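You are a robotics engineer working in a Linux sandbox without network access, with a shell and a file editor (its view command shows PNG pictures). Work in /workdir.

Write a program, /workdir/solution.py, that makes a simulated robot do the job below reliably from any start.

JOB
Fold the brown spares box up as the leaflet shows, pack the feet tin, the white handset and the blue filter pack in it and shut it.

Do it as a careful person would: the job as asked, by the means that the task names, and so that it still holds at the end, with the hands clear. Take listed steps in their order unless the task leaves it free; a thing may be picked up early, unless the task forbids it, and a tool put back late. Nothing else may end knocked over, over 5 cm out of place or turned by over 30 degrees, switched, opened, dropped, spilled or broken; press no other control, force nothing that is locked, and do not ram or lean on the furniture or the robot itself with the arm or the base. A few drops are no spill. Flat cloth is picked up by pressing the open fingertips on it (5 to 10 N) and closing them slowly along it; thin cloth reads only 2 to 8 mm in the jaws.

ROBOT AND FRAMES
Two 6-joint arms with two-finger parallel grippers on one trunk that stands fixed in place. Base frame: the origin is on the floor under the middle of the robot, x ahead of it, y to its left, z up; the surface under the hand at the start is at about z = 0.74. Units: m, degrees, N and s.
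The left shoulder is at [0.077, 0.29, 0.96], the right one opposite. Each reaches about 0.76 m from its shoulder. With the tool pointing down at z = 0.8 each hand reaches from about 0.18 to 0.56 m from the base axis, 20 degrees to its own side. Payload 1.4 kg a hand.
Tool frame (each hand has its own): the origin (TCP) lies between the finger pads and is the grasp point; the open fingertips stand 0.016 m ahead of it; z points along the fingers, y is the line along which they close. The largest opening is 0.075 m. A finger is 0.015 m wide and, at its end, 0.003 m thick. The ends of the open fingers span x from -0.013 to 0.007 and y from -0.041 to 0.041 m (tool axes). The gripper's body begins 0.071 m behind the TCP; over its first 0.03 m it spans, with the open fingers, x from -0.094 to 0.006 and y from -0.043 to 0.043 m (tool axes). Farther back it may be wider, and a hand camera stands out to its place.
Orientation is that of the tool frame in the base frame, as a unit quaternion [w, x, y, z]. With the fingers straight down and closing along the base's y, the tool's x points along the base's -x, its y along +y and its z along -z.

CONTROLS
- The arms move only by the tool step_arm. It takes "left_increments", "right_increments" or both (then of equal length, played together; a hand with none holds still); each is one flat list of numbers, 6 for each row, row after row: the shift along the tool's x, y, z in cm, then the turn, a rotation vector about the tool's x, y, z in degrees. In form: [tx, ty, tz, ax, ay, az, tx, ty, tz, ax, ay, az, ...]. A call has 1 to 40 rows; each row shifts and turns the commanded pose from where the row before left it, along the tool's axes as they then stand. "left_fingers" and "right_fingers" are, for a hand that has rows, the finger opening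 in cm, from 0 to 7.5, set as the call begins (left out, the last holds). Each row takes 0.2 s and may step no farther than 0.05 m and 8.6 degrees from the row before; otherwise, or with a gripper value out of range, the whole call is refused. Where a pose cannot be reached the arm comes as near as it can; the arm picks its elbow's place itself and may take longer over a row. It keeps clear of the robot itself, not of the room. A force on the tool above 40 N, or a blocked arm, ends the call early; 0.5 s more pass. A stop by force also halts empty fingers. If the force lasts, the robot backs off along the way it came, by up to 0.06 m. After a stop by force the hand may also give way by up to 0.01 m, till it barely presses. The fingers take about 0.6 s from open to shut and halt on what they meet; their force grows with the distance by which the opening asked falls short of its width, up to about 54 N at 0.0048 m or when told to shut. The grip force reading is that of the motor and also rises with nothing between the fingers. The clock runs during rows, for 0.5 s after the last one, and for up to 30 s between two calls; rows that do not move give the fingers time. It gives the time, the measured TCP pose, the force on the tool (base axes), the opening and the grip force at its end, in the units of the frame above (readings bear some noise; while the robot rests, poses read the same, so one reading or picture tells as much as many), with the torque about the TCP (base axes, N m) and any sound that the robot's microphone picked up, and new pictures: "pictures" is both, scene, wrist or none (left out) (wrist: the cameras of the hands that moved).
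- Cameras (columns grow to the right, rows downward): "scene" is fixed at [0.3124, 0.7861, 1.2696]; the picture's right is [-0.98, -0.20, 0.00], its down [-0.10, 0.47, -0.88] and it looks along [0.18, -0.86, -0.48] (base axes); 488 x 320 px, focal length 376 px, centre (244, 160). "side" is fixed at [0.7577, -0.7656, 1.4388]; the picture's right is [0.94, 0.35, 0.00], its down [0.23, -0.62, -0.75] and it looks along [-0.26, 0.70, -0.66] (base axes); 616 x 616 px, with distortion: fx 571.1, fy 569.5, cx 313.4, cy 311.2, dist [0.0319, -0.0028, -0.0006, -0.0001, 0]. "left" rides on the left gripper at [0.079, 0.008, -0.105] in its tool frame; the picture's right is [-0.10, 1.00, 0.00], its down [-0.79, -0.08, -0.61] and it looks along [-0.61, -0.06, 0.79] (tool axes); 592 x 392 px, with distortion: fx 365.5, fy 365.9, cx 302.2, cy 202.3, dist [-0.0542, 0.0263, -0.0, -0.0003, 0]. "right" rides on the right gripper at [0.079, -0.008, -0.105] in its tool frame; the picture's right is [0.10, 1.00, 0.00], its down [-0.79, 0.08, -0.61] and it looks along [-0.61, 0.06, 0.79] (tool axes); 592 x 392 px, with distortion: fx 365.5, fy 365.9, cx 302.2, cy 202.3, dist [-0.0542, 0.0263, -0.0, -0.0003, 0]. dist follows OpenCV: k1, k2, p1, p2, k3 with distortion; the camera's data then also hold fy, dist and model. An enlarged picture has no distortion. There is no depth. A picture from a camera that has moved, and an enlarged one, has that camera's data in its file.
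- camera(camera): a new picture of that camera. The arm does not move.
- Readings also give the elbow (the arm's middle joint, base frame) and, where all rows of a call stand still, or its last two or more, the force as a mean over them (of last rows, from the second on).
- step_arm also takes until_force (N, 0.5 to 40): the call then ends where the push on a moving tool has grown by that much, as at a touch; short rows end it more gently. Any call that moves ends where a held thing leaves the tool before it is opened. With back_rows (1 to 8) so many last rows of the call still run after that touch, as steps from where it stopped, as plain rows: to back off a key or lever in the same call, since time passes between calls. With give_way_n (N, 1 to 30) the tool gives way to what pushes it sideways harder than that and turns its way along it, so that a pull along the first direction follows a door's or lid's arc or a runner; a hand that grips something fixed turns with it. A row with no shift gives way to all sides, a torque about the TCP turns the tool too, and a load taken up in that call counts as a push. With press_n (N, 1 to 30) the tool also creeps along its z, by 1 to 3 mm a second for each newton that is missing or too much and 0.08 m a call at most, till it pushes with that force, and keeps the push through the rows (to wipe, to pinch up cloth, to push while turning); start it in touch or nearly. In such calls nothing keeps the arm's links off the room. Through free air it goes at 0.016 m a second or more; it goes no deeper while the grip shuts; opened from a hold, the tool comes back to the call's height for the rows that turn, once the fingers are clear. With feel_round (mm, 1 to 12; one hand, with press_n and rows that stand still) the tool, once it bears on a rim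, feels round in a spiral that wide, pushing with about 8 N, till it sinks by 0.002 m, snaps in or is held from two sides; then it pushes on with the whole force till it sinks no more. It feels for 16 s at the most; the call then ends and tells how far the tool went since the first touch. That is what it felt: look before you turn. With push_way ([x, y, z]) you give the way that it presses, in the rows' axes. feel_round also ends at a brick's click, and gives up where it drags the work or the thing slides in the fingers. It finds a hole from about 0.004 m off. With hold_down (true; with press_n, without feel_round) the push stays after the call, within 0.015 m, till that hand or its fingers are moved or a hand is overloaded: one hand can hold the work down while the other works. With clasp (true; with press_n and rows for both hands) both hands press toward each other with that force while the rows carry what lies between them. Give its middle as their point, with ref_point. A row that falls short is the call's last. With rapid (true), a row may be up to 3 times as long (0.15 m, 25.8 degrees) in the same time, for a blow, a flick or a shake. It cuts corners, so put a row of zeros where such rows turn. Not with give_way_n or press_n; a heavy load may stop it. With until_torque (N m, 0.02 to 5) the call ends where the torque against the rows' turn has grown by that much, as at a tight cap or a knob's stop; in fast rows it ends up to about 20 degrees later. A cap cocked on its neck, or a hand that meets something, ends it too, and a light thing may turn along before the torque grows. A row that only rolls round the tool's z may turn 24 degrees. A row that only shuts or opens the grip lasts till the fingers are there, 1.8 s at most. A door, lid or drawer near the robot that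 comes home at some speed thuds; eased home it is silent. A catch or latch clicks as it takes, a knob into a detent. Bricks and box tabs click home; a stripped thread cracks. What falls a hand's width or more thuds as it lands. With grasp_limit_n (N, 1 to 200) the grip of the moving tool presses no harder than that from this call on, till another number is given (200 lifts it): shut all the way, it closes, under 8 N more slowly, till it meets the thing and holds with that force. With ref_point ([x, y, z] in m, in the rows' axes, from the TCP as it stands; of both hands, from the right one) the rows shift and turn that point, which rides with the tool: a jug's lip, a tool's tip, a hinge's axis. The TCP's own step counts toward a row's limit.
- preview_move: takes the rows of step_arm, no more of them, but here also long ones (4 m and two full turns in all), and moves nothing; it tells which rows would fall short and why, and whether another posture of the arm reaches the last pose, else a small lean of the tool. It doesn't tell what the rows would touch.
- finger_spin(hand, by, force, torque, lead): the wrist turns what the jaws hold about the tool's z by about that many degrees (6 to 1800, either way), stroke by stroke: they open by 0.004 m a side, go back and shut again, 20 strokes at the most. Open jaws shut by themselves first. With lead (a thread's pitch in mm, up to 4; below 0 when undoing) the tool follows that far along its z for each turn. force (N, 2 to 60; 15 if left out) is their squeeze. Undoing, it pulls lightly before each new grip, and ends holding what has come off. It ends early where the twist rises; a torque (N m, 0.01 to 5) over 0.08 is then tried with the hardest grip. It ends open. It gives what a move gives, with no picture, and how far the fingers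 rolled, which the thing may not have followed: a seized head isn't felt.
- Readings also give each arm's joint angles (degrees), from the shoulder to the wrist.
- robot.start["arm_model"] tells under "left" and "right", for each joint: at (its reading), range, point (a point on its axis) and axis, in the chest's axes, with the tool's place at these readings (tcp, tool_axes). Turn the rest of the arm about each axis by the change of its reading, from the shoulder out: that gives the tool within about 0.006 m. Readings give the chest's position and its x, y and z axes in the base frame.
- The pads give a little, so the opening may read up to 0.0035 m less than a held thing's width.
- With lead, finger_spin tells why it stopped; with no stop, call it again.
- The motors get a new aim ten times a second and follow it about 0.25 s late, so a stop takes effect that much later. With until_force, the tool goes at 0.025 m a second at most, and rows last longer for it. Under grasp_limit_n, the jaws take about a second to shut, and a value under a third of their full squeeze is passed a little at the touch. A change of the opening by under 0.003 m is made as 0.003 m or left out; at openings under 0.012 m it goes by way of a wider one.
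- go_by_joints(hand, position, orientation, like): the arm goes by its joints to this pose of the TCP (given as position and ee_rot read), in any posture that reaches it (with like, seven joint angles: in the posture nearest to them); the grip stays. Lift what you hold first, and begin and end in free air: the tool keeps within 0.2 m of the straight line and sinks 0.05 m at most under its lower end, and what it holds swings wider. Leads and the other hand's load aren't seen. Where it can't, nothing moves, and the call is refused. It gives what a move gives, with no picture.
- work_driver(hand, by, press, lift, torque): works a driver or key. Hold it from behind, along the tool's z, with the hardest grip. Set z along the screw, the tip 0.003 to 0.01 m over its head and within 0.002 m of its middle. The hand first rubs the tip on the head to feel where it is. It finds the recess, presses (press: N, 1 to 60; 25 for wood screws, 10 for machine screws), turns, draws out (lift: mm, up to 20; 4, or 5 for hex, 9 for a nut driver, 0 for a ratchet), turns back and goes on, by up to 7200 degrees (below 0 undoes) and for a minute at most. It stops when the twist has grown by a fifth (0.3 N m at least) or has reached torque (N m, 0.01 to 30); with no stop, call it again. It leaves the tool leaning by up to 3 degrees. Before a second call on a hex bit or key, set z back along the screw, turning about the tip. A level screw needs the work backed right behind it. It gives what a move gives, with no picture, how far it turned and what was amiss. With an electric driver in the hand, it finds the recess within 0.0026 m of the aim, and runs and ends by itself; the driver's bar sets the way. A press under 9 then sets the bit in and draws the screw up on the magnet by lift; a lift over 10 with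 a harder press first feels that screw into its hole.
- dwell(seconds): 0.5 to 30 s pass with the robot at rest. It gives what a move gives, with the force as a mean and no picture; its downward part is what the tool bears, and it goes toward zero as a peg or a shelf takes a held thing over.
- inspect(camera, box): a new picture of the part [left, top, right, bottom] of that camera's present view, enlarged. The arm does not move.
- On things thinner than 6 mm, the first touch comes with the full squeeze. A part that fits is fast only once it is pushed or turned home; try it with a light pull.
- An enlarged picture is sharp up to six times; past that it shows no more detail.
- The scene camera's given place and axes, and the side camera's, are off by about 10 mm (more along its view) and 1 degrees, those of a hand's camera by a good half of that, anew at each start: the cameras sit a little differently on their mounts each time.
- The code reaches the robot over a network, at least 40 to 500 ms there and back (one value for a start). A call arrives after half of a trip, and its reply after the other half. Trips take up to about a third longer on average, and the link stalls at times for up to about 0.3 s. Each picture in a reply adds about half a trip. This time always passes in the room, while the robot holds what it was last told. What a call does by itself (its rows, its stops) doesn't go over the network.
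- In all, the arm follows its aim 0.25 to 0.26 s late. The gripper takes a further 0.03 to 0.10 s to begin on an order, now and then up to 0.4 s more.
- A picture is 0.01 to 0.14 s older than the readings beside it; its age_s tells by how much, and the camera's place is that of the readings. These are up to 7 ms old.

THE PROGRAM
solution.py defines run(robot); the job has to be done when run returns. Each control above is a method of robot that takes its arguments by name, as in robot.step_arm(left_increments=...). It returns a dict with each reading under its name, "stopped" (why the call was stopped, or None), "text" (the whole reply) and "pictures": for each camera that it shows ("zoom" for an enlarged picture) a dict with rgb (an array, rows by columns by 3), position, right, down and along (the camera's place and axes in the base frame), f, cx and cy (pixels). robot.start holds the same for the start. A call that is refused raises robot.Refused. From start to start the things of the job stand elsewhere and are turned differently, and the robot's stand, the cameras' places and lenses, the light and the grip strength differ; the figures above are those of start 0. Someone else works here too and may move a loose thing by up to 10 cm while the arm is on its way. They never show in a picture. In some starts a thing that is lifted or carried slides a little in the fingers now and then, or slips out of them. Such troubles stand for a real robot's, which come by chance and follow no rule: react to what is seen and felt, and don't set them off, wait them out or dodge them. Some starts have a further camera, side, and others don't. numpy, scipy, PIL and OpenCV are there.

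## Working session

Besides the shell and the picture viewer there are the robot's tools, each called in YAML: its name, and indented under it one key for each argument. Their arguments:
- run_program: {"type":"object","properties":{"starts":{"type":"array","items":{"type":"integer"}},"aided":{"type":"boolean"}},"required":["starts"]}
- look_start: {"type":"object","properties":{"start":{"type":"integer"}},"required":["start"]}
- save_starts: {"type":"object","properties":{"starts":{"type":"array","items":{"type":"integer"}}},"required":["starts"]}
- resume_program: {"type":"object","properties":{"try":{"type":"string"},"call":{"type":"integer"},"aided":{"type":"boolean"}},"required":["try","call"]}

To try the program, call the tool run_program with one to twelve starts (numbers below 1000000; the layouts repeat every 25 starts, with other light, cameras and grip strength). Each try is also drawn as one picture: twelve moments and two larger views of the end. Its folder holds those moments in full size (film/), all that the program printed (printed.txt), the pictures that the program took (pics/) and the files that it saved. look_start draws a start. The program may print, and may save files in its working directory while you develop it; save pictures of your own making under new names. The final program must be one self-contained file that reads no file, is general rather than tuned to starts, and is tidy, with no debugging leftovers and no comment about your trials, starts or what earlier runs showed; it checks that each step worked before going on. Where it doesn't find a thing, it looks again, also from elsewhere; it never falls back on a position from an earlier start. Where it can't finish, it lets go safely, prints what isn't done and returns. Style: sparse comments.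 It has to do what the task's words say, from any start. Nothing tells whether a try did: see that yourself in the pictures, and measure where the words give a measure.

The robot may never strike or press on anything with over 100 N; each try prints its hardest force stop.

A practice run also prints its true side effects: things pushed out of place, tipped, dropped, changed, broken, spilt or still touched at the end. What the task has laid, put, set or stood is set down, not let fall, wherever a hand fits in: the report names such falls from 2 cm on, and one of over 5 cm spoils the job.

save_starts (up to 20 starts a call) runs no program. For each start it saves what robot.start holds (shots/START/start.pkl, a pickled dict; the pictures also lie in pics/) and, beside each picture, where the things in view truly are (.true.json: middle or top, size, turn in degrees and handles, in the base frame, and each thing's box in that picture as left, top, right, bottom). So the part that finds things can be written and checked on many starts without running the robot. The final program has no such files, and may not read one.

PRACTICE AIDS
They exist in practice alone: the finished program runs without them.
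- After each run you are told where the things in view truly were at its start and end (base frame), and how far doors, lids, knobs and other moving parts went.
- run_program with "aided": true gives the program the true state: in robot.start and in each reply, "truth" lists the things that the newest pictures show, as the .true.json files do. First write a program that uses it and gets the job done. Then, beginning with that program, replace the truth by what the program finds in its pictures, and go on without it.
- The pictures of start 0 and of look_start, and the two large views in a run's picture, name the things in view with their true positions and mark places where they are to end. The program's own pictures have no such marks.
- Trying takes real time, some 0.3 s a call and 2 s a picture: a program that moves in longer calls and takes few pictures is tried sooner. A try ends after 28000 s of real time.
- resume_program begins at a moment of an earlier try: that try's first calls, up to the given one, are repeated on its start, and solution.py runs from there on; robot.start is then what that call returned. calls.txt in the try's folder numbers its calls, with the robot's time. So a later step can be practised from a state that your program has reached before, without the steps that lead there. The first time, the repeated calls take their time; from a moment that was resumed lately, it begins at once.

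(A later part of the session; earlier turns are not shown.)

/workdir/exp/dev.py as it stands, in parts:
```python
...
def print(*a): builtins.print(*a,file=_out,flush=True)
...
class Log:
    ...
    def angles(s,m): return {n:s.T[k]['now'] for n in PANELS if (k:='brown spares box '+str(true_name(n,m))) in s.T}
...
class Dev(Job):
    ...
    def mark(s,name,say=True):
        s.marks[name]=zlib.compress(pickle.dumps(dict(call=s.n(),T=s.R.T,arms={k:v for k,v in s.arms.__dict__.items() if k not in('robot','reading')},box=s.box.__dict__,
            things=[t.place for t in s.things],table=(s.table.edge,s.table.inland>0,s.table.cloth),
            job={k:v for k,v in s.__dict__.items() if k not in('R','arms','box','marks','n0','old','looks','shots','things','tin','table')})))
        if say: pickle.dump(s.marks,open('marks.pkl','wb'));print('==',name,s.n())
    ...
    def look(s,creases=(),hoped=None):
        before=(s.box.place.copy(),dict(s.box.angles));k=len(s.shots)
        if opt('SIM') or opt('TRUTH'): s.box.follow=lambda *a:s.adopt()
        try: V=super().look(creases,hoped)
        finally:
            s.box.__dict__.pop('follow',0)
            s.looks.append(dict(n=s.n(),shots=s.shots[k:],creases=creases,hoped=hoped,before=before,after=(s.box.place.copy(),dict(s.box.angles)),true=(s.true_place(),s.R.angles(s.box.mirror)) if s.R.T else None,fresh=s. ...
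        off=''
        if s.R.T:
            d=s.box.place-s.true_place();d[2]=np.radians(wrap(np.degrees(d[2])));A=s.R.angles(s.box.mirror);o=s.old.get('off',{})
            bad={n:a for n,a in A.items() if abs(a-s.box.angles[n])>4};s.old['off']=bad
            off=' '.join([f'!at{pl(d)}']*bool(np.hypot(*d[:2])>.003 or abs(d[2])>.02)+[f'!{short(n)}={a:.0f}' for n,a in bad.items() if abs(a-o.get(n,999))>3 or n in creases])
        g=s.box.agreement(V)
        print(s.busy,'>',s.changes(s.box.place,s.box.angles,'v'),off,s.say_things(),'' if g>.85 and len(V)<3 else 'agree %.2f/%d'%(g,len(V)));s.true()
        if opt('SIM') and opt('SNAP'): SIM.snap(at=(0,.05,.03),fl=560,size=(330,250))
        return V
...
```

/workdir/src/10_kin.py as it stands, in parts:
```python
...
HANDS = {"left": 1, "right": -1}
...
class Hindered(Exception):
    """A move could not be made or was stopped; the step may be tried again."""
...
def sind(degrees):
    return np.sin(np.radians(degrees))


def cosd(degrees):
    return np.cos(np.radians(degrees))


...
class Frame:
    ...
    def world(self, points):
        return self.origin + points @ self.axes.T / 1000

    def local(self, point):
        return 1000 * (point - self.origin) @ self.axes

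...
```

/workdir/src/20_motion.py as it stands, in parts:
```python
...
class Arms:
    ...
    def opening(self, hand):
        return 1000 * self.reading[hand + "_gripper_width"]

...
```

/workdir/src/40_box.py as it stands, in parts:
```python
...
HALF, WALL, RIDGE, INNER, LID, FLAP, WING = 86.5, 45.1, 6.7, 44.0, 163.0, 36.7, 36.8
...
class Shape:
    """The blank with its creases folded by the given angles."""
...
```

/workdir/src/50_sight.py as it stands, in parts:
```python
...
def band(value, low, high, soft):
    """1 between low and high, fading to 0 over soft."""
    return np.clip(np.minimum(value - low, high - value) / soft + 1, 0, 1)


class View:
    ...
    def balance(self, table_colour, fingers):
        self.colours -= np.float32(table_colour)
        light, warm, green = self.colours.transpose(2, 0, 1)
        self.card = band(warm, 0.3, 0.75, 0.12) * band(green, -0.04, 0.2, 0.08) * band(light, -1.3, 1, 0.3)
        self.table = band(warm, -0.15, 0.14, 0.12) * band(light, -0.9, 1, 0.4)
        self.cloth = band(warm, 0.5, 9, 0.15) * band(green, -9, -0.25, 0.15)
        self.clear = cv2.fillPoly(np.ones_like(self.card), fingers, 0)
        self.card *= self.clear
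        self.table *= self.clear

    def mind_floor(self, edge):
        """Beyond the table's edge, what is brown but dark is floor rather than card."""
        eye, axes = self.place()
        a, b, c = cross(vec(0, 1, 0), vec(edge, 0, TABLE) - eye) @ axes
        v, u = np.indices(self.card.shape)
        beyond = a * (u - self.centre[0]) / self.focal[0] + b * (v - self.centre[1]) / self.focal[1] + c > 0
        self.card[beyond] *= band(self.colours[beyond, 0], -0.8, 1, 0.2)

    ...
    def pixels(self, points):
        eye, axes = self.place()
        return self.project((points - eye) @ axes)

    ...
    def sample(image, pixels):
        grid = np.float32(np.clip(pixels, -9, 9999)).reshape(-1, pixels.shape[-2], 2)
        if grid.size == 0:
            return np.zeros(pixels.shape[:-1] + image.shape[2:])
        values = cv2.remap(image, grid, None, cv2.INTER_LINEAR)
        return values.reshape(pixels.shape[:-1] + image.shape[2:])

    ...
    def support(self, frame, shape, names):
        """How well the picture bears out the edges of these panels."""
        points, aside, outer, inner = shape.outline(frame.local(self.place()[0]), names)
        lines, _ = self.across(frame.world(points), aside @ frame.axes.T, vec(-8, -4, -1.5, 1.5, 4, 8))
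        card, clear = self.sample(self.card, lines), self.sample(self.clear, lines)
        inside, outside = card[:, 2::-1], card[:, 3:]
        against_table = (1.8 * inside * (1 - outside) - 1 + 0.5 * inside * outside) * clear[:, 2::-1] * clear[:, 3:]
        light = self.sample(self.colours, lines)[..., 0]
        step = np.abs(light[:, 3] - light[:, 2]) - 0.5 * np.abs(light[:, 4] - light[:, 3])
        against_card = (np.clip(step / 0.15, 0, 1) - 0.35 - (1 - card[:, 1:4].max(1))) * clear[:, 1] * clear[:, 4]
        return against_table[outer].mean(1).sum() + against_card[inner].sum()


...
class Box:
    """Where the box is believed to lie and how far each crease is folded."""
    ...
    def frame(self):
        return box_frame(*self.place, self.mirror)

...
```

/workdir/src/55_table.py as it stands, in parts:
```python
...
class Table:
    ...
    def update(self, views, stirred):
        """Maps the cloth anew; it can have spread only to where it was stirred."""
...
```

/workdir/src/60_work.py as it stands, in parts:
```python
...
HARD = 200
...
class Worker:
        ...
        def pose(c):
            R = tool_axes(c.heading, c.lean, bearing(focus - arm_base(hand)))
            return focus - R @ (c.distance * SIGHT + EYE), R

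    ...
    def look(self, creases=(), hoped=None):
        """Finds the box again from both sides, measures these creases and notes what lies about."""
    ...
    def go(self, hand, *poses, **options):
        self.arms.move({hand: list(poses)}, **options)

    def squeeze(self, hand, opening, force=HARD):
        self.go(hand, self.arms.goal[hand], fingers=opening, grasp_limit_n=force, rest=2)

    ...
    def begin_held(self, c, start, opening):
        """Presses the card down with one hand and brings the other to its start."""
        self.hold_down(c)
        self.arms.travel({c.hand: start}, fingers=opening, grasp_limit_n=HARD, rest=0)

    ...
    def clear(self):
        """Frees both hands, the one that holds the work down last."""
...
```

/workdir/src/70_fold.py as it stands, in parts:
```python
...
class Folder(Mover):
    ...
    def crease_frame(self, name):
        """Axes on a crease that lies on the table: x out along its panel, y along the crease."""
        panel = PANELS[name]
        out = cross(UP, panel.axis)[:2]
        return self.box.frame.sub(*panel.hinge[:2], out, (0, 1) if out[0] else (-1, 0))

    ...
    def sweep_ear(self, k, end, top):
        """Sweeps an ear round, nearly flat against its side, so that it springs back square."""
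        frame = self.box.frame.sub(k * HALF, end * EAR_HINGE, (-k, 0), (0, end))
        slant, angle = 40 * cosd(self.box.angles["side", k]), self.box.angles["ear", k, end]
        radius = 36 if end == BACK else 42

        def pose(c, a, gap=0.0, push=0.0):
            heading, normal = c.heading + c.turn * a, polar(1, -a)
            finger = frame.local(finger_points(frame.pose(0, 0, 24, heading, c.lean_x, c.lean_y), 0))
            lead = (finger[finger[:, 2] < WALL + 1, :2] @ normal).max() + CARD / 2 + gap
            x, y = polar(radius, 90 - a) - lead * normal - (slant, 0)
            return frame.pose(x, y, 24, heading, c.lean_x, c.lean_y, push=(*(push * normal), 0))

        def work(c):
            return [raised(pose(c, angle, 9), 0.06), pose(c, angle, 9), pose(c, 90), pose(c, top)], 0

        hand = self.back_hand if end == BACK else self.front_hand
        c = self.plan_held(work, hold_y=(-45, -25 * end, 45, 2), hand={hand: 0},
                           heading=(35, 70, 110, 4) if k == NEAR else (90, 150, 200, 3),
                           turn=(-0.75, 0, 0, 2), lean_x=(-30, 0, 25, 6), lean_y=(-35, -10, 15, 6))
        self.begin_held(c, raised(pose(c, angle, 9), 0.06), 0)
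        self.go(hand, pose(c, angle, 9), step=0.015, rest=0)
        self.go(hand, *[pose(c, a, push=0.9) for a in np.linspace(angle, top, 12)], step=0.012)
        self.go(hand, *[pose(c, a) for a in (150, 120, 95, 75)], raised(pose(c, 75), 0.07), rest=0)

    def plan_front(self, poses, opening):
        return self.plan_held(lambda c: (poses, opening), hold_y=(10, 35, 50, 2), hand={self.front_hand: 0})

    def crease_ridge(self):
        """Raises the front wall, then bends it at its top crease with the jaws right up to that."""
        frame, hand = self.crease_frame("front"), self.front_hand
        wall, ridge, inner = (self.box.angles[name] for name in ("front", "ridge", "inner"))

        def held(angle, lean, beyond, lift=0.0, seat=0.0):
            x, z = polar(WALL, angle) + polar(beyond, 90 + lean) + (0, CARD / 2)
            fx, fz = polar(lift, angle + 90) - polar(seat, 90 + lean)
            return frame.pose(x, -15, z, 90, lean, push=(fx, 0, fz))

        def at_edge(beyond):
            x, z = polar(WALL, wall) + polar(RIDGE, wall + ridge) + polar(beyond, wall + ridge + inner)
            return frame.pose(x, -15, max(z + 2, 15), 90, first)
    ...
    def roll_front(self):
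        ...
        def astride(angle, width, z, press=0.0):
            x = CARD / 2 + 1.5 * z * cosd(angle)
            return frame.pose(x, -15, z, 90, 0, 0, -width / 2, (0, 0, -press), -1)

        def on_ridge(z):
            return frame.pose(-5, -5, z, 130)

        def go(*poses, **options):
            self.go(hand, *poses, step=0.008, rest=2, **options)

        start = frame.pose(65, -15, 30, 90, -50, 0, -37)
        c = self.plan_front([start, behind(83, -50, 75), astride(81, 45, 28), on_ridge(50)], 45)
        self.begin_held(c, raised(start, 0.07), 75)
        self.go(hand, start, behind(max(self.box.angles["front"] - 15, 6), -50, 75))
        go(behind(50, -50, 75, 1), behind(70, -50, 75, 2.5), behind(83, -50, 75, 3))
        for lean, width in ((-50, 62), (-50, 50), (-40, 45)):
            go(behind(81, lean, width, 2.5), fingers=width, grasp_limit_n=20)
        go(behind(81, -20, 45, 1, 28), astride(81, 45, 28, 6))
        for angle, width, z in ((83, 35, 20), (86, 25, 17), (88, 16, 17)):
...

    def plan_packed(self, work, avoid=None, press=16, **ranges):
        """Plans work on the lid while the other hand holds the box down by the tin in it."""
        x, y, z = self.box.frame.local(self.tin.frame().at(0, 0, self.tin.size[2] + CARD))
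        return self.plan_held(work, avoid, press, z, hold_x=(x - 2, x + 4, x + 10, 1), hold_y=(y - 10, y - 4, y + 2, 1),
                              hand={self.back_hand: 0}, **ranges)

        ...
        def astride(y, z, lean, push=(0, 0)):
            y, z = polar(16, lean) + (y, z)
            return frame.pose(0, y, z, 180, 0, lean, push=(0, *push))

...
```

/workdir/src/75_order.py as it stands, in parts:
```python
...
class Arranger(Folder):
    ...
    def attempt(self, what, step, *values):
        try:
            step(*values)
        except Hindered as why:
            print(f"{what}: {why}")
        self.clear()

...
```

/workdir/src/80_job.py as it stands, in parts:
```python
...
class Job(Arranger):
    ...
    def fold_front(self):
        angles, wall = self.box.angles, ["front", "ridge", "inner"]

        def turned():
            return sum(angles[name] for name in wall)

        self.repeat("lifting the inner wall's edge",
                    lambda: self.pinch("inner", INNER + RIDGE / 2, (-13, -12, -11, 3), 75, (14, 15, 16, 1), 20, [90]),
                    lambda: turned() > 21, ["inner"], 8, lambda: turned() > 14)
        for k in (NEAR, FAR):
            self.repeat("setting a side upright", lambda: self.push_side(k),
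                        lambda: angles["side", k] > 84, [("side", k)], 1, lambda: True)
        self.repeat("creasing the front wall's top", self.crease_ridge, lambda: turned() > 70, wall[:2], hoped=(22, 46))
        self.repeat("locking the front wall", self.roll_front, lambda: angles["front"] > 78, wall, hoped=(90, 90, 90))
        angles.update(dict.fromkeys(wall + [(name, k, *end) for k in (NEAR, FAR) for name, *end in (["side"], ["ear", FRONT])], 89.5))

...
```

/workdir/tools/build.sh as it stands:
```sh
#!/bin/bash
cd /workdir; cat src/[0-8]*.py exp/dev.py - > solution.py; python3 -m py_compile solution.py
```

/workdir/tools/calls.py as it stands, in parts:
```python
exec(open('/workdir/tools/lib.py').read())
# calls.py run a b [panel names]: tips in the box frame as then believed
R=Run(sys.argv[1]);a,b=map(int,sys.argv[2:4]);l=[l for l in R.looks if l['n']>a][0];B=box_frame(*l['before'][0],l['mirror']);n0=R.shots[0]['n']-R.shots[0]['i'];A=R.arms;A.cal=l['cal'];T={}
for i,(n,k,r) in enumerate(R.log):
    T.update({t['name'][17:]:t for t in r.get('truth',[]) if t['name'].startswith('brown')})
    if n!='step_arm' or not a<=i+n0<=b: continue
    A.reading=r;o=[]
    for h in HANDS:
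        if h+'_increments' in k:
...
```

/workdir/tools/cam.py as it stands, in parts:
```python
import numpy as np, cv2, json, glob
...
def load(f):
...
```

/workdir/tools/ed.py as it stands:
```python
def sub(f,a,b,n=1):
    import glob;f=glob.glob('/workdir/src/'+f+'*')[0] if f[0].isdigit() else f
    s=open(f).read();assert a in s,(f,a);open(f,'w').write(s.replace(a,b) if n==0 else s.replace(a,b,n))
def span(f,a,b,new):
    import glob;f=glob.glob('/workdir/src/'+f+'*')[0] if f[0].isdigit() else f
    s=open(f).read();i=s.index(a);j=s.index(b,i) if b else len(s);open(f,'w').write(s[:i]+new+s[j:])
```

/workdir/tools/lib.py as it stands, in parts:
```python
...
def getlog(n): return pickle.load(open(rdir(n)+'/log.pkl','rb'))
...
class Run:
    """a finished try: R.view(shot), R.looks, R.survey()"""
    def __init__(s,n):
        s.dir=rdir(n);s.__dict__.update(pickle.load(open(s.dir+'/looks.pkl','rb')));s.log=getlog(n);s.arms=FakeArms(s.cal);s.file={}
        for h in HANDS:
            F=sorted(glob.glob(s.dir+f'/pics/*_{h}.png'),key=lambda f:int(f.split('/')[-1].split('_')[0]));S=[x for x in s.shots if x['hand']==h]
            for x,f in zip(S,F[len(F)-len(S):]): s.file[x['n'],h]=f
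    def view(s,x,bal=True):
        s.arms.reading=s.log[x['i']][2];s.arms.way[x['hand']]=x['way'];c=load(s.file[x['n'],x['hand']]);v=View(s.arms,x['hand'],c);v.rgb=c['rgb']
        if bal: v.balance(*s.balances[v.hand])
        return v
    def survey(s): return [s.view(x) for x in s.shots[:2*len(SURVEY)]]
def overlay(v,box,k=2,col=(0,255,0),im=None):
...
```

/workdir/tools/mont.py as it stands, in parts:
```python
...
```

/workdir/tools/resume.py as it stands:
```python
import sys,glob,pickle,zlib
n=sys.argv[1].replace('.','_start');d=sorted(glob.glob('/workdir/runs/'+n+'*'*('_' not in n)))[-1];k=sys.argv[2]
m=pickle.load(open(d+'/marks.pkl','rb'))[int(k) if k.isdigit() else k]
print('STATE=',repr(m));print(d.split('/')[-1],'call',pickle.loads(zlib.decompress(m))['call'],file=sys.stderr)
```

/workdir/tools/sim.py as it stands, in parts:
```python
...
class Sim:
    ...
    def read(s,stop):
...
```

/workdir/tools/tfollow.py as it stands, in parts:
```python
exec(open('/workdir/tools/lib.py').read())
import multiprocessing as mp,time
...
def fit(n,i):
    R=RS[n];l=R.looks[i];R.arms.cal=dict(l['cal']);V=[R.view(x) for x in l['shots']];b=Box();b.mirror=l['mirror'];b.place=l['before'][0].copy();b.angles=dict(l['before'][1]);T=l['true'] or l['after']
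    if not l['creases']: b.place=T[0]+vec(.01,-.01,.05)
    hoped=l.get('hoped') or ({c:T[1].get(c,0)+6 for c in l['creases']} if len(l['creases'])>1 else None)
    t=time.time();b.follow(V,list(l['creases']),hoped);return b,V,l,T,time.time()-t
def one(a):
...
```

View /workdir/view/a.png

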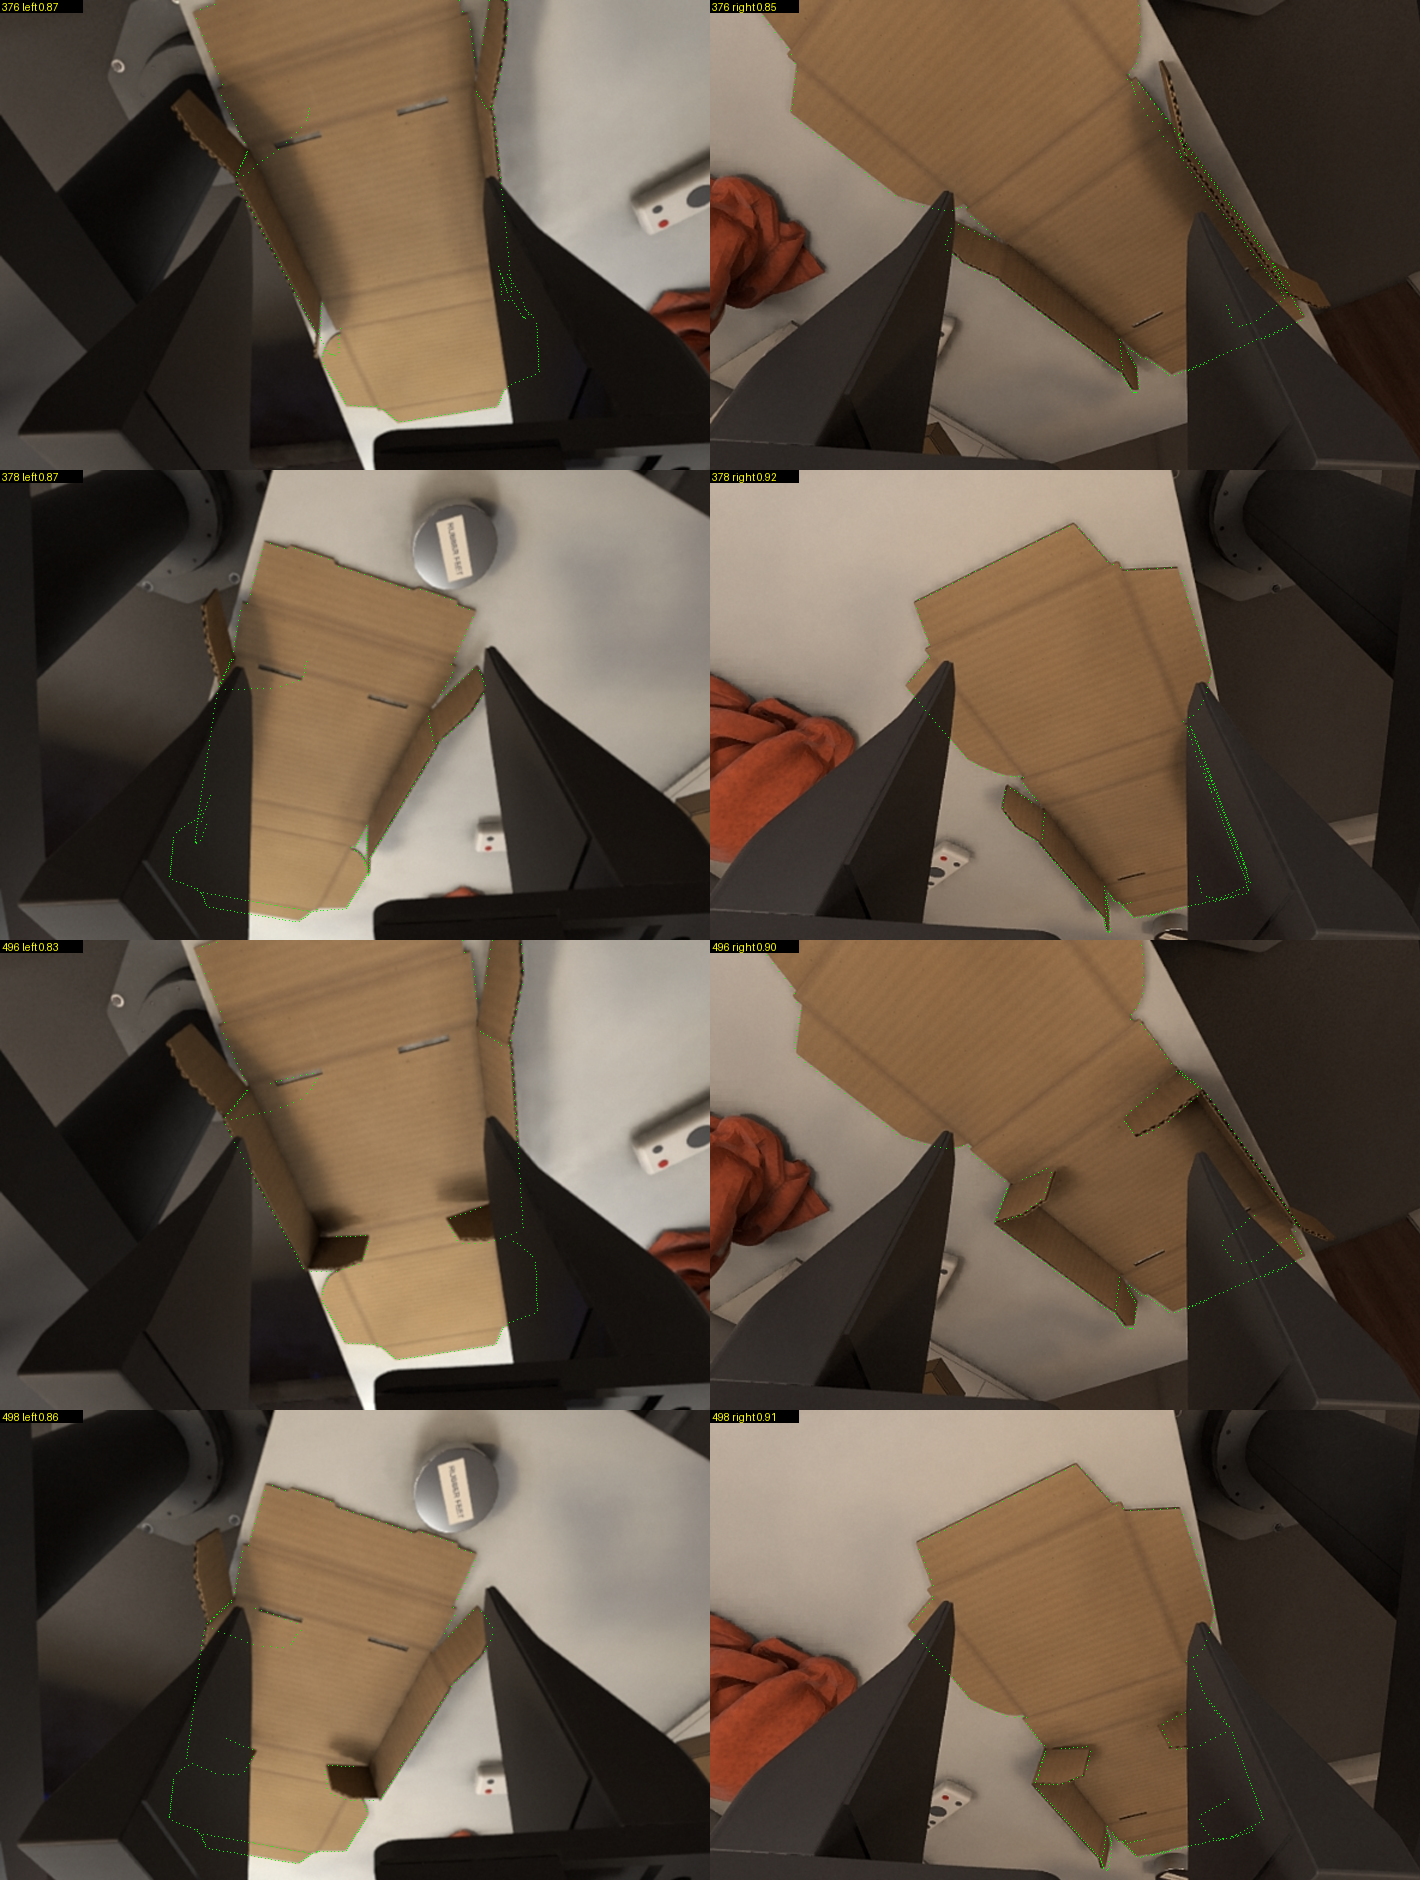

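```bash
cd /workdir; export OMP_NUM_THREADS=1; python3 - <<'E'
exec(open('tools/ed.py').read())
sub('tools/lib.py',"        if bal: v.balance(*s.balances[v.hand])\n","        if bal: v.balance(*s.balances[v.hand])\n        if bal and s.edge: v.mind_floor(s.edge)\n")
sub('tools/lib.py',"        for h in HANDS:\n            F=","        import zlib;m=[pickle.loads(zlib.decompress(x)) for x in list(pickle.load(open(s.dir+'/marks.pkl','rb')).values())[:1]];s.edge=m[0]['table'][0] if m and 'table' in m[0] else None\n        for h in HANDS:\n            F=")
sub('exp/dev.py',"len(V)<3 else","len(V)<5 else")
E
python3 - <<'E'
exec(open('tools/lib.py').read())
R=Run('054.0');l=[l for l in R.looks if l['n']>474][0];R.arms.cal=dict(l['cal'])
b=Box();b.mirror=l['mirror'];b.place=l['after'][0];b.angles={**l['after'][1],**l['true'][1]}
Rr,t=Shape(b.angles).places['ear',1,-1];P=b.frame.world(np.array([[110,-100,0],[110,-120,0],[100,-130,0.]])@Rr.T+t)
for x in l['shots']:
    v=R.view(x);print(v.sample(v.colours,v.pixels(P)).round(2).tolist(),v.sample(v.card,v.pixels(P)))
E
time python3 tools/tfollow.py 6 054.0 054.5 054.14
```

```text
[[-1.25, 0.5799999833106995, 0.07999999821186066], [-1.2699999809265137, 0.5799999833106995, 0.09000000357627869], [-1.2799999713897705, 0.5600000023841858, 0.10000000149011612]] [0. 0. 0.]
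[[-1.2000000476837158, 0.6000000238418579, 0.10999999940395355], [-1.0700000524520874, 0.5899999737739563, 0.11999999731779099], [-1.1299999952316284, 0.6100000143051147, 0.10999999940395355]] [0.94 0.   0.  ]
[[-1.059999942779541, 0.5199999809265137, 0.09000000357627869], [-1.090000033378601, 0.5199999809265137, 0.10000000149011612], [-1.1299999952316284, 0.5099999904632568, 0.07999999821186066]] [0. 0. 0.]
[[-1.1799999475479126, 0.0, -0.029999999329447746], [-1.159999966621399, -0.0, -0.05999999865889549], [-1.149999976158142, -0.009999999776482582, -0.05000000074505806]] [0. 0. 0.]multiprocessing.pool.RemoteTraceback: 
"""
Traceback (most recent call last):
  File "/workdir/tools/tfollow.py", line 12, in one
    b,V,l,T,t=fit(*a);d=b.place-T[0];d=vec(1000*d[0],1000*d[1],wrap(np.degrees(d[2])))
              ~~~^^^^
  File "/workdir/tools/tfollow.py", line 10, in fit
    t=time.time();b.follow(V,list(l['creases']),hoped);return b,V,l,T,time.time()-t
                  ~~~~~~~~^^^^^^^^^^^^^^^^^^^^^^^^^^^^
  File "/workdir/src/50_sight.py", line 251, in follow
    self.measure(views, creases, [{}, dict(zip(creases, hoped))] if hoped else [{}])
    ~~~~~~~~~~~~^^^^^^^^^^^^^^^^^^^^^^^^^^^^^^^^^^^^^^^^^^^^^^^^^^^^^^^^^^^^^^^^^^^^
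  File "/workdir/src/50_sight.py", line 239, in measure
    best = max((improved(improved({**self.angles, **guess}, range(-20, 21, 4)), range(-124, 125, 4))
  File "/workdir/src/50_sight.py", line 239, in <genexpr>
    best = max((improved(improved({**self.angles, **guess}, range(-20, 21, 4)), range(-124, 125, 4))
                         ~~~~~~~~^^^^^^^^^^^^^^^^^^^^^^^^^^^^^^^^^^^^^^^^^^^^^
  File "/workdir/src/50_sight.py", line 234, in improved
    tried = [turned(angles, name, by * scale, carry) for by in changes
             ~~~~~~^^^^^^^^^^^^^^^^^^^^^^^^^^^^^^^^^
  File "/workdir/src/50_sight.py", line 225, in turned
    changed = {**angles, name: angles[name] + by}
                               ~~~~~~~~~~~~~^~~~
TypeError: can only concatenate tuple (not "float") to tuple
"""

The above exception was the direct cause of the following exception:

Traceback (most recent call last):
  File "/workdir/tools/tfollow.py", line 15, in <module>
    with mp.Pool(2) as p: out=p.map(one,[(n,i) for n,R in RS.items() for i,l in enumerate(R.looks) if l['shots']])
                              ~~~~~^^^^^^^^^^^^^^^^^^^^^^^^^^^^^^^^^^^^^^^^^^^^^^^^^^^^^^^^^^^^^^^^^^^^^^^^^^^^^^^
TypeError: can only concatenate tuple (not "float") to tuple

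real	0m53.962s
user	1m23.610s
sys	0m1.269s
```

```bash
cd /workdir; export OMP_NUM_THREADS=1; python3 - <<'E'
exec(open('tools/ed.py').read())
span('tools/tfollow.py',"    hoped=l.get","    t=time","    hoped=l.get('hoped')\n")
span('50',"        card, clear = self.sample(self.card, lines), self.sample(self.clear, lines)\n        inside, outside","        step = np.abs(light",
'''        card, brown, clear = (self.sample(image, lines) for image in (self.card, self.brown, self.clear))
        light = self.sample(self.colours, lines)[..., 0]
        inside = brown[:, 2::-1]
        outside = np.maximum(card[:, 3:], brown[:, 3:] * band(light[:, 2::-1] - light[:, 3:], -0.12, 0.12, 0.2))
        against_table = (1.8 * inside * (1 - outside) - 1 + 0.5 * inside * outside) * clear[:, 2::-1] * clear[:, 3:]
''')
sub('50',"(1 - card[:, 1:4].max(1))","(1 - brown[:, 1:4].max(1))")
sub('50',"        self.card = band(warm, 0.3, 0.75, 0.12) * band(green, -0.04, 0.2, 0.08) * band(light, -1.3, 1, 0.3)\n",
"        self.brown = band(warm, 0.3, 0.75, 0.12) * band(green, -0.04, 0.2, 0.08) * band(light, -1.7, 1, 0.3)\n        self.card = self.brown * band(light, -1.3, 1, 0.3)\n")
E
time python3 tools/tfollow.py 6 054.0 054.5 054.14 2>&1 | tail -40
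```

```text
054.0 12 [0.1 0.9 0.1] sN=89(89) eNf=-21(-21) eNb=1(-22) 0.94
054.0 27 [-0.2 -1.4 -0.3] front=19(22) ridge=46(47) 0.77
054.0 28 [ 0.  -1.2 -0.2] front=49(52) ridge=12(46) inner=104(64) 0.80
054.0 29 [ 0.2 -1.3 -0.1] front=48(52) ridge=19(46) inner=98(65) 0.78
054.0 30 [-0.4 -1.7 -0.1] front=45(48) ridge=20(35) inner=91(71) 0.78
054.0 31 [-1.   0.2  0.1] front=39(41) ridge=22(28) inner=79(71) 0.83
054.5 25 [ 0.3 -1.6  0.2] front=90(90) ridge=82(70) inner=106(107) 0.98
054.5 27 [-1.4  0.  -0.2] wF=38(38) 0.70
054.5 28 [-0.6  0.6 -0.1] wF=84(82) 0.68
054.5 29 [ -1.  -16.5  -0.6] wF=93(89) 0.60
054.5 30 [ -1.  -12.7  -1. ] wN=16(18) 0.62
054.5 31 [ -2.1 -15.5  -0.8] wN=36(36) 0.60
054.5 32 [ -1.2 -14.   -0.6] wN=83(85) 0.65
054.5 33 [ -2.5 -15.3  -0.4] wN=93(91) 0.66
054.5 34 [ -2.5 -15.5  -0.4] flap=27(13) 0.66
054.5 35 [ -2.  -16.6  -0.1] 0.68
054.5 36 [ -1.9 -19.1  -0.5] 0.68
054.5 37 [ -1.8 -18.6  -0.5] 0.68
054.5 38 [ -1.9 -20.2  -0.6] 0.67
054.5 39 [ -1.6 -19.4  -0.2] back=-1(0) lid=2(-0) flap=25(10) 0.61
054.5 40 [ -1.7 -20.9  -0.3] back=-1(0) lid=3(-0) flap=19(10) 0.65
054.5 41 [ -1.8 -20.7  -0.4] back=-2(0) lid=4(-0) flap=16(10) 0.66
054.5 42 [ -1.7 -20.3  -0.1] back=-2(0) lid=5(-0) flap=13(10) 0.65
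054.14 18 [ 0.7 -0.   0.4] inner=23(16) 0.97
054.14 22 [ 0.7 -0.4  0. ] front=19(21) ridge=55(76) inner=45(19) 0.92
054.14 24 [-0.4  0.6  0.6] front=81(89) ridge=82(95) inner=106(84) 0.90
054.14 31 [ 0.4 -0.2  0.3] wF=20(27) 0.94
108 pose [ 0.05 -0.08  0.06] [0.42 0.32 0.17] t 0.9 sF 1.5/1.6 sN -0.7/0.9 eFf -0.7/1.5 eFb -0.7/0.9 eNf -0.6/0.7 eNb -0.3/1.2 inner 5.1/5.1 front -2.5/2.5 ridge -9.2/12.4 wF -2.1/2.1 wN -0.8/1.9 flap 8.7/8.7 back -1.5/1.5 lid 3.8/3.8
real	0m55.173s
user	1m45.913s
sys	0m1.290s
```

```bash
cd /workdir; export OMP_NUM_THREADS=1; python3 tools/calls.py 054.5 709 765 "front wall" "wall top" "inner wall" | cut -c1-110; echo; python3 tools/calls.py 054.14 690 745 "front wall" "wall top" "inner wall" | cut -c1-110
```

```text
709 r 14.8,-129.5,129.5 ln0,50 w75.0(75) g0 F-0,0,0 22 45 17 
711 r 16.6,-98.2,34.1 ln0,50 w75.0 g0 F2,-1,1 22 45 17 
713 r 15.9,-68.7,62.6 ln1,50 w75.0 g0 F-3,-3,-3 79 45 17 
715 r 16.0,-75.8,61.0 ln0,50 w63.8(62) g1 F3,-0,-1 76 45 17 
717 r 15.9,-79.8,58.1 ln0,49 w49.7(50) g1 F3,-1,-0 78 46 17 
719 r 15.1,-72.4,53.6 ln0,41 w44.0(45) g0 F-2,-3,-2 86 46 17 
721 r 15.9,-71.7,23.9 ln0,0 w44.0 g0 F2,-0,3 89 94 32 
723 r 15.0,-74.2,12.4 ln-0,-0 w35.1(35) g0 F-1,2,5 88 98 46 
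725 r 15.3,-77.2,8.9 ln-0,-0 w27.2(25) g1 F0,2,4 88 98 57 
727 r 14.7,-79.4,9.2 ln-0,0 w22.0(16) g16 F-1,2,2 89 91 69 
729 r 15.1,-84.8,9.2 ln0,0 w8.5(0) g39 F1,1,4 90 70 110 
731 r 15.2,-85.1,9.2 ln0,0 w12.5(13) g0 F-0,0,0 90 70 108 
733 r 15.2,-85.0,9.2 ln0,0 w8.8(6) g22 F0,1,2 90 71 110 
735 r 15.2,-85.1,9.2 ln0,-0 w12.7(13) g0 F0,-1,1 90 70 108 
737 r 15.1,-85.3,9.1 ln0,-0 w8.8(6) g23 F2,1,2 90 71 110 
739 r 14.9,-85.1,9.1 ln0,0 w10.4(10) g4 F-0,0,1 90 70 108 
741 r 15.0,-85.1,9.0 ln0,0 w13.3(13) g0 F-1,0,0 90 70 108 
743 r 15.0,-85.2,8.9 ln0,0 w50.3(50) g0 F-0,0,0 90 70 108 
745 r 12.6,-84.5,63.6 ln-0,0 w50.3 g0 F0,-0,-1 90 70 108 
747 r 4.4,-79.1,61.9 ln-0,0 w0.0(0) g44 F2,-2,0 90 70 108 
749 r 4.0,-79.0,53.5 ln-0,0 w0.0 g44 F-0,-0,1 90 70 108 
751 r 5.1,-80.8,48.6 ln0,0 w0.0 g44 F-1,1,5 90 70 108 
753 r 5.4,-80.7,48.2 ln0,0 w0.0 g44 F-2,1,15 90 70 108 
755 r 6.1,-81.4,47.4 ln0,0 w0.0 g44 F-2,0,22 90 70 107 
756 l -23.0,27.7,4.5 ln-18,-24 w0.0 g44 F1,2,4 90 70 107 
757 l -20.4,37.0,101.5 ln-20,-25 w0.0 g44 F-0,-0,-2 90 71 107 
758 l -16.5,110.4,110.1 ln-20,-25 w0.0 g43 F-2,-2,0 90 71 107 
759 r 5.5,-81.3,49.1 ln0,0 w0.0 g44 F0,0,-0 90 70 107 
760 r 3.1,-83.1,101.3 ln-0,0 w0.0 g44 F0,0,-2 90 70 107 
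761 r -1.1,-153.5,112.0 ln-1,0 w0.0 g44 F-2,1,-0 90 70 107 
763 l 62.7,179.8,189.8 ln-1,-1 w75.0(75) g0 F2,2,-1 r -12.5,-133.9,191.7 ln0,-0 w75.0(75) g0 F-0,0,-1 90 70 10
765 l 50.1,337.4,190.9 ln-0,0 w75.0(75) g0 F-3,-1,1 r 28.1,-222.9,192.6 ln0,-0 w75.0(75) g0 F-2,-0,0 90 70 107

690 l 17.6,-131.5,125.7 ln0,49 w75.0(75) g0 F3,2,1 21 76 19 
692 l 16.6,-97.8,33.0 ln1,50 w75.0 g0 F0,0,2 21 76 19 
694 l 17.8,-69.5,61.2 ln1,50 w75.0 g0 F-2,-4,-2 78 76 19 
696 l 17.4,-75.1,59.8 ln1,50 w64.0(62) g1 F3,-1,-1 77 76 19 
698 l 17.3,-78.4,57.8 ln1,49 w49.8(50) g1 F4,-2,0 80 76 19 
700 l 16.0,-73.5,52.5 ln0,41 w44.2(45) g1 F-3,-3,-1 85 75 19 
702 l 17.9,-70.0,23.1 ln1,0 w44.2 g0 F2,-0,3 86 89 38 
704 l 18.8,-75.4,3.6 ln1,-1 w34.9(35) g1 F1,2,2 88 98 47 
706 l 18.8,-79.0,1.6 ln1,-1 w26.2(25) g8 F1,1,6 89 98 60 
708 l 18.5,-79.7,2.1 ln0,-1 w25.1(16) g17 F-2,3,0 89 96 62 
710 l 18.6,-86.7,2.4 ln1,-0 w8.5(0) g39 F-0,1,0 90 70 110 
712 l 18.8,-86.5,2.4 ln1,-0 w12.5(13) g0 F-1,-0,0 89 82 97 click, click
714 l 18.7,-86.7,2.4 ln1,-0 w9.0(6) g22 F1,-1,0 90 83 98 
716 l 18.8,-86.5,2.4 ln1,-0 w12.9(13) g0 F0,-0,0 89 83 96 
718 l 18.8,-86.5,2.4 ln1,-0 w8.5(6) g37 F0,0,0 90 84 96 
720 l 18.7,-86.4,2.4 ln1,-0 w9.7(10) g2 F0,-0,1 90 86 95 
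722 l 18.7,-86.5,2.4 ln1,-0 w12.6(13) g0 F0,1,-1 89 86 93 
724 l 18.7,-86.8,2.4 ln1,-0 w49.6(50) g0 F1,-1,-0 89 86 93 
726 l 13.7,-84.8,62.7 ln-0,-0 w49.6 g0 F-0,-0,-2 89 86 93 
728 l 5.5,-79.4,61.4 ln-0,-0 w0.0(0) g31 F2,-1,0 89 86 93 
730 l 4.6,-79.5,53.0 ln-0,-0 w0.0 g32 F0,1,0 89 86 93 
732 l 8.9,-80.2,46.8 ln0,-0 w0.0 g31 F-2,-1,6 89 86 93 
734 l 9.5,-80.1,44.8 ln1,-0 w0.0 g31 F1,-0,15 89 95 84 
736 l 10.8,-79.6,43.9 ln1,-0 w0.0 g31 F-2,0,24 89 95 84 
737 r 44.5,34.4,3.4 ln-20,-16 w0.0 g43 F2,4,3 89 95 84 
738 r 48.7,36.1,98.9 ln-21,-18 w0.0 g43 F-0,0,-0 89 95 84 
739 r 45.8,106.9,105.5 ln-21,-17 w0.0 g43 F-1,-3,0 89 95 84 
740 l 9.3,-80.0,47.0 ln0,-0 w0.0 g31 F-1,-0,2 89 95 84 
741 l 5.8,-79.5,99.6 ln-0,-0 w0.0 g31 F-0,1,-2 89 95 84 
742 l 11.5,-151.1,107.9 ln0,-0 w0.0 g31 F-3,1,-0 89 95 84 
744 l 3.3,-133.8,191.4 ln0,-0 w75.0(75) g0 F-1,0,-1 r 37.0,182.9,192.0 ln-0,-0 w75.0(75) g0 F3,2,-0 89 95 84 
```

```bash
cd /workdir; export OMP_NUM_THREADS=1; cat > tools/ang.py <<'E'
exec(open('/workdir/tools/lib.py').read())
# ang.py run a b : true angles with a decimal, only where they change
L=getlog(sys.argv[1]);a,b=map(int,sys.argv[2:4]);T={};old=None
try: R=Run(sys.argv[1]);n0=R.shots[0]['n']-R.shots[0]['i']
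except Exception: n0=0
N=sys.argv[4:] or ['front wall','wall top','inner wall','left side','left front ear','right side','right front ear']
for i,(n,k,r) in enumerate(L):
    T.update({t['name'][17:]:t for t in r.get('truth',[]) if t['name'].startswith('brown')})
    if a<=i+n0<=b:
        s=' '.join('%.1f'%T[x]['now'] for x in N if x in T)
        if s!=old or r.get('heard'): print(i+n0,s,r.get('heard') or '');old=s
E
python3 tools/ang.py 054.5 711 760; echo; python3 tools/ang.py 054.14 692 740; grep -c click runs/05[12]*/out.txt runs/04[37]*/out.txt; grep -B1 -A2 click runs/051*/out.txt runs/047*/out.txt | cut -c1-150
```

```text
711 21.8 45.3 16.9 89.7 91.1 91.3 90.4 
713 78.9 45.3 16.9 89.7 91.1 91.3 90.4 
715 76.0 45.2 16.9 89.7 91.1 91.3 90.4 
716 75.9 45.2 16.9 89.7 91.1 91.3 90.4 
717 77.5 45.6 17.3 89.7 91.1 91.3 90.4 
718 77.4 45.6 17.3 89.7 91.1 91.3 90.4 
719 86.4 46.0 17.3 89.7 91.1 91.3 90.4 
721 88.6 94.5 32.2 89.7 90.5 91.3 90.4 
722 88.5 94.6 32.2 89.7 90.4 91.3 90.4 
723 88.2 97.6 45.8 90.0 89.5 91.3 89.6 
724 88.2 97.6 45.8 90.0 89.5 91.3 89.5 
725 88.5 97.7 56.7 90.0 89.5 91.3 89.6 
726 88.6 97.6 60.2 90.0 89.5 91.3 89.6 
727 88.6 91.3 69.4 89.9 89.5 91.3 89.6 
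728 88.6 90.4 70.6 89.9 89.5 91.3 89.6 
729 90.0 69.8 110.3 89.9 89.6 91.3 89.6 
731 89.7 69.7 108.4 89.8 89.6 91.3 89.6 
733 90.0 70.6 109.5 89.8 89.6 91.3 89.6 
735 89.7 69.7 108.4 89.8 89.6 91.3 89.6 
737 90.0 70.6 109.5 89.8 89.6 91.3 89.6 
739 89.8 69.7 108.4 89.8 89.6 91.3 89.6 
741 89.7 69.7 108.4 89.8 89.6 91.3 89.6 
743 89.7 69.7 108.3 89.8 89.6 91.3 89.6 
745 89.7 69.7 108.2 89.8 89.6 91.3 89.6 
747 89.7 69.7 108.1 89.8 89.6 91.3 89.6 
749 89.7 69.8 108.0 89.8 89.6 91.3 89.6 
751 89.7 69.8 107.8 89.8 89.6 91.3 89.6 
752 89.7 69.9 107.8 89.8 89.6 91.3 89.6 
753 89.7 70.0 107.6 89.8 89.6 91.3 89.6 
755 89.6 70.2 107.4 89.8 89.6 91.3 89.6 
756 89.6 70.3 107.2 89.8 89.6 91.3 89.6 
757 89.6 70.7 106.7 89.8 89.6 91.3 89.6 
758 89.6 70.8 106.6 89.8 89.6 91.3 89.6 
759 89.6 70.4 106.7 89.8 89.6 91.3 89.6 
760 89.6 70.3 106.7 89.8 89.6 91.3 89.6 

692 20.6 76.4 18.6 86.0 86.2 88.4 92.1 
694 77.7 76.3 18.6 85.9 88.0 88.4 92.1 
696 76.8 76.3 18.6 85.9 87.9 88.4 92.1 
698 80.0 76.3 18.6 85.9 88.3 88.4 92.1 
700 85.3 74.7 18.6 85.9 91.4 88.4 92.1 
702 86.1 89.0 38.1 89.8 89.4 89.9 89.4 
703 86.2 89.1 38.1 89.8 89.4 89.9 89.4 
704 88.3 97.8 47.4 90.0 89.5 90.0 89.5 
705 88.3 97.7 47.4 90.0 89.5 90.0 89.5 
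706 88.6 97.8 59.9 90.0 89.5 90.0 89.5 
707 88.6 97.7 60.1 90.0 89.5 90.0 89.5 
708 88.6 96.5 61.9 90.0 89.5 90.0 89.5 
709 88.6 96.4 62.0 90.0 89.5 90.0 89.5 
710 90.0 70.3 109.8 89.8 89.6 90.0 89.6 
712 89.4 81.7 97.3 89.8 89.6 90.0 89.6 click, click
714 89.6 82.8 97.7 89.8 89.6 90.0 89.6 
716 89.4 83.1 95.9 89.8 89.6 90.0 89.6 
718 89.6 84.4 96.2 89.8 89.6 90.0 89.6 
720 89.5 85.5 94.7 89.8 89.6 90.0 89.6 
722 89.4 85.8 93.3 89.8 89.6 90.0 89.6 
732 89.4 86.0 93.1 89.8 89.6 90.0 89.6 
734 89.4 94.9 84.2 89.8 89.6 90.0 89.6 
737 89.4 94.9 84.1 89.8 89.6 90.0 89.6 
738 89.4 95.0 84.0 89.8 89.6 90.0 89.6 
runs/051_start4/out.txt:1
runs/052_start4/out.txt:0
runs/043_start0/out.txt:2
runs/047_start0/out.txt:1
runs/051_start4/out.txt-642 > front=22 ridge=49 inner=18 sF=84 
runs/051_start4/out.txt:   heard click, click
runs/051_start4/out.txt-706 > at=386,81,-88.9 front=89 ridge=90 inner=89 sF=89 eFf=90 eFb=86 
runs/051_start4/out.txt-== front 706
--
runs/047_start0/out.txt-608 > at=386,69,-87.1 front=21 ridge=45 inner=20 
runs/047_start0/out.txt:   heard click, click
runs/047_start0/out.txt-672 > at=387,70,-87.4 front=89 ridge=89 inner=90 sN=89 eNf=90 sF=89 
runs/047_start0/out.txt-== front 672
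```

```bash
cd /workdir; export OMP_NUM_THREADS=1; python3 - <<'E'
exec(open('tools/ed.py').read())
sub('70','''        slant, angle = 40 * cosd(self.box.angles["side", k]), self.box.angles["ear", k, end]
''','''        slant, angle = 40 * cosd(self.box.angles["side", k]), self.box.angles["ear", k, end]
        angle = angle if angle > 30 else min(angle, -18)
''')
span('70','''        start = frame.pose(65, -15, 30, 90, -50, 0, -37)''','''    def plan_packed''','''        def outside(x, z):
            return frame.pose(x, -15, z, 90, -50, 0, -37)

        c = self.plan_front([outside(65, 30), behind(83, -50, 75), astride(81, 45, 28), on_ridge(50)], 45)
        if self.box.angles["front"] < 78:
            self.begin_held(c, outside(65, 100), 75)
            self.go(hand, outside(65, 30), rest=0)
            go(outside(58, 4), behind(max(self.box.angles["front"] - 15, 6), -50, 75))
            go(behind(50, -50, 75, 1), behind(70, -50, 75, 2.5), behind(83, -50, 75, 3))
            if frame.local(arms.pose(hand)[0])[2] - 37 * sind(50) > WALL - 3:
                raise Hindered("the finger rode over the wall")
            for lean, width in ((-50, 62), (-50, 50), (-40, 45)):
                go(behind(81, lean, width, 2.5), fingers=width, grasp_limit_n=20)
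            go(behind(81, -20, 45, 1, 28), astride(81, 45, 28, 6))
            for angle, width, z in ((83, 35, 22), (86, 25, 20), (88, 16, 20)):
                go(astride(angle, width, z, 8), fingers=width)
        else:
            self.begin_held(c, astride(90, 10, 110), 50)
            self.go(hand, astride(90, 10, 14), step=0.015)
        arms.heard = ""
        for _ in range(3):
            go(astride(90, 10, 14), fingers=0, grasp_limit_n=HARD)
            self.squeeze(hand, 0)
            if not 6.5 < arms.opening(hand) < 12:
                raise Hindered("the wall has not rolled over")
            self.squeeze(hand, 0, 7)
            go(astride(90, 10, 4, 16))
            for width in (0, 13, 0, 13):
                self.squeeze(hand, width)
            if "click" in arms.heard:
                break
            go(astride(90, 10, 14))
        go(astride(90, 10, 8), fingers=50)
        self.go(hand, astride(90, 10, 65), step=0.015, rest=0)

''')
sub('70','''        frame, hand = self.crease_frame("front"), self.front_hand

        def behind(angle, lean, width, push=0.0, height=37):''','''        arms, frame, hand = self.arms, self.crease_frame("front"), self.front_hand

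        def behind(angle, lean, width, push=0.0, height=34):''')
sub('80','self.roll_front, lambda: angles["front"] > 78, wall, hoped=(90, 90, 90))','''self.roll_front, lambda: standing() and "click" in self.arms.heard, wall,
                    5, standing, (90, 90, 90))''')
sub('80','''            return sum(angles[name] for name in wall)
''','''            return sum(angles[name] for name in wall)

        def standing():
            return angles["front"] > 78
''')
E
cat > exp/r1.py <<'E'
def body(J):
    J.attempt('roll',J.roll_front);J.look(["front", "ridge", "inner"],(90,90,90));J.mark('rolled')
E
(python3 tools/resume.py 054.5 699; cat exp/r1.py) | tools/build.sh
```

```text
054_start5 call 699
```

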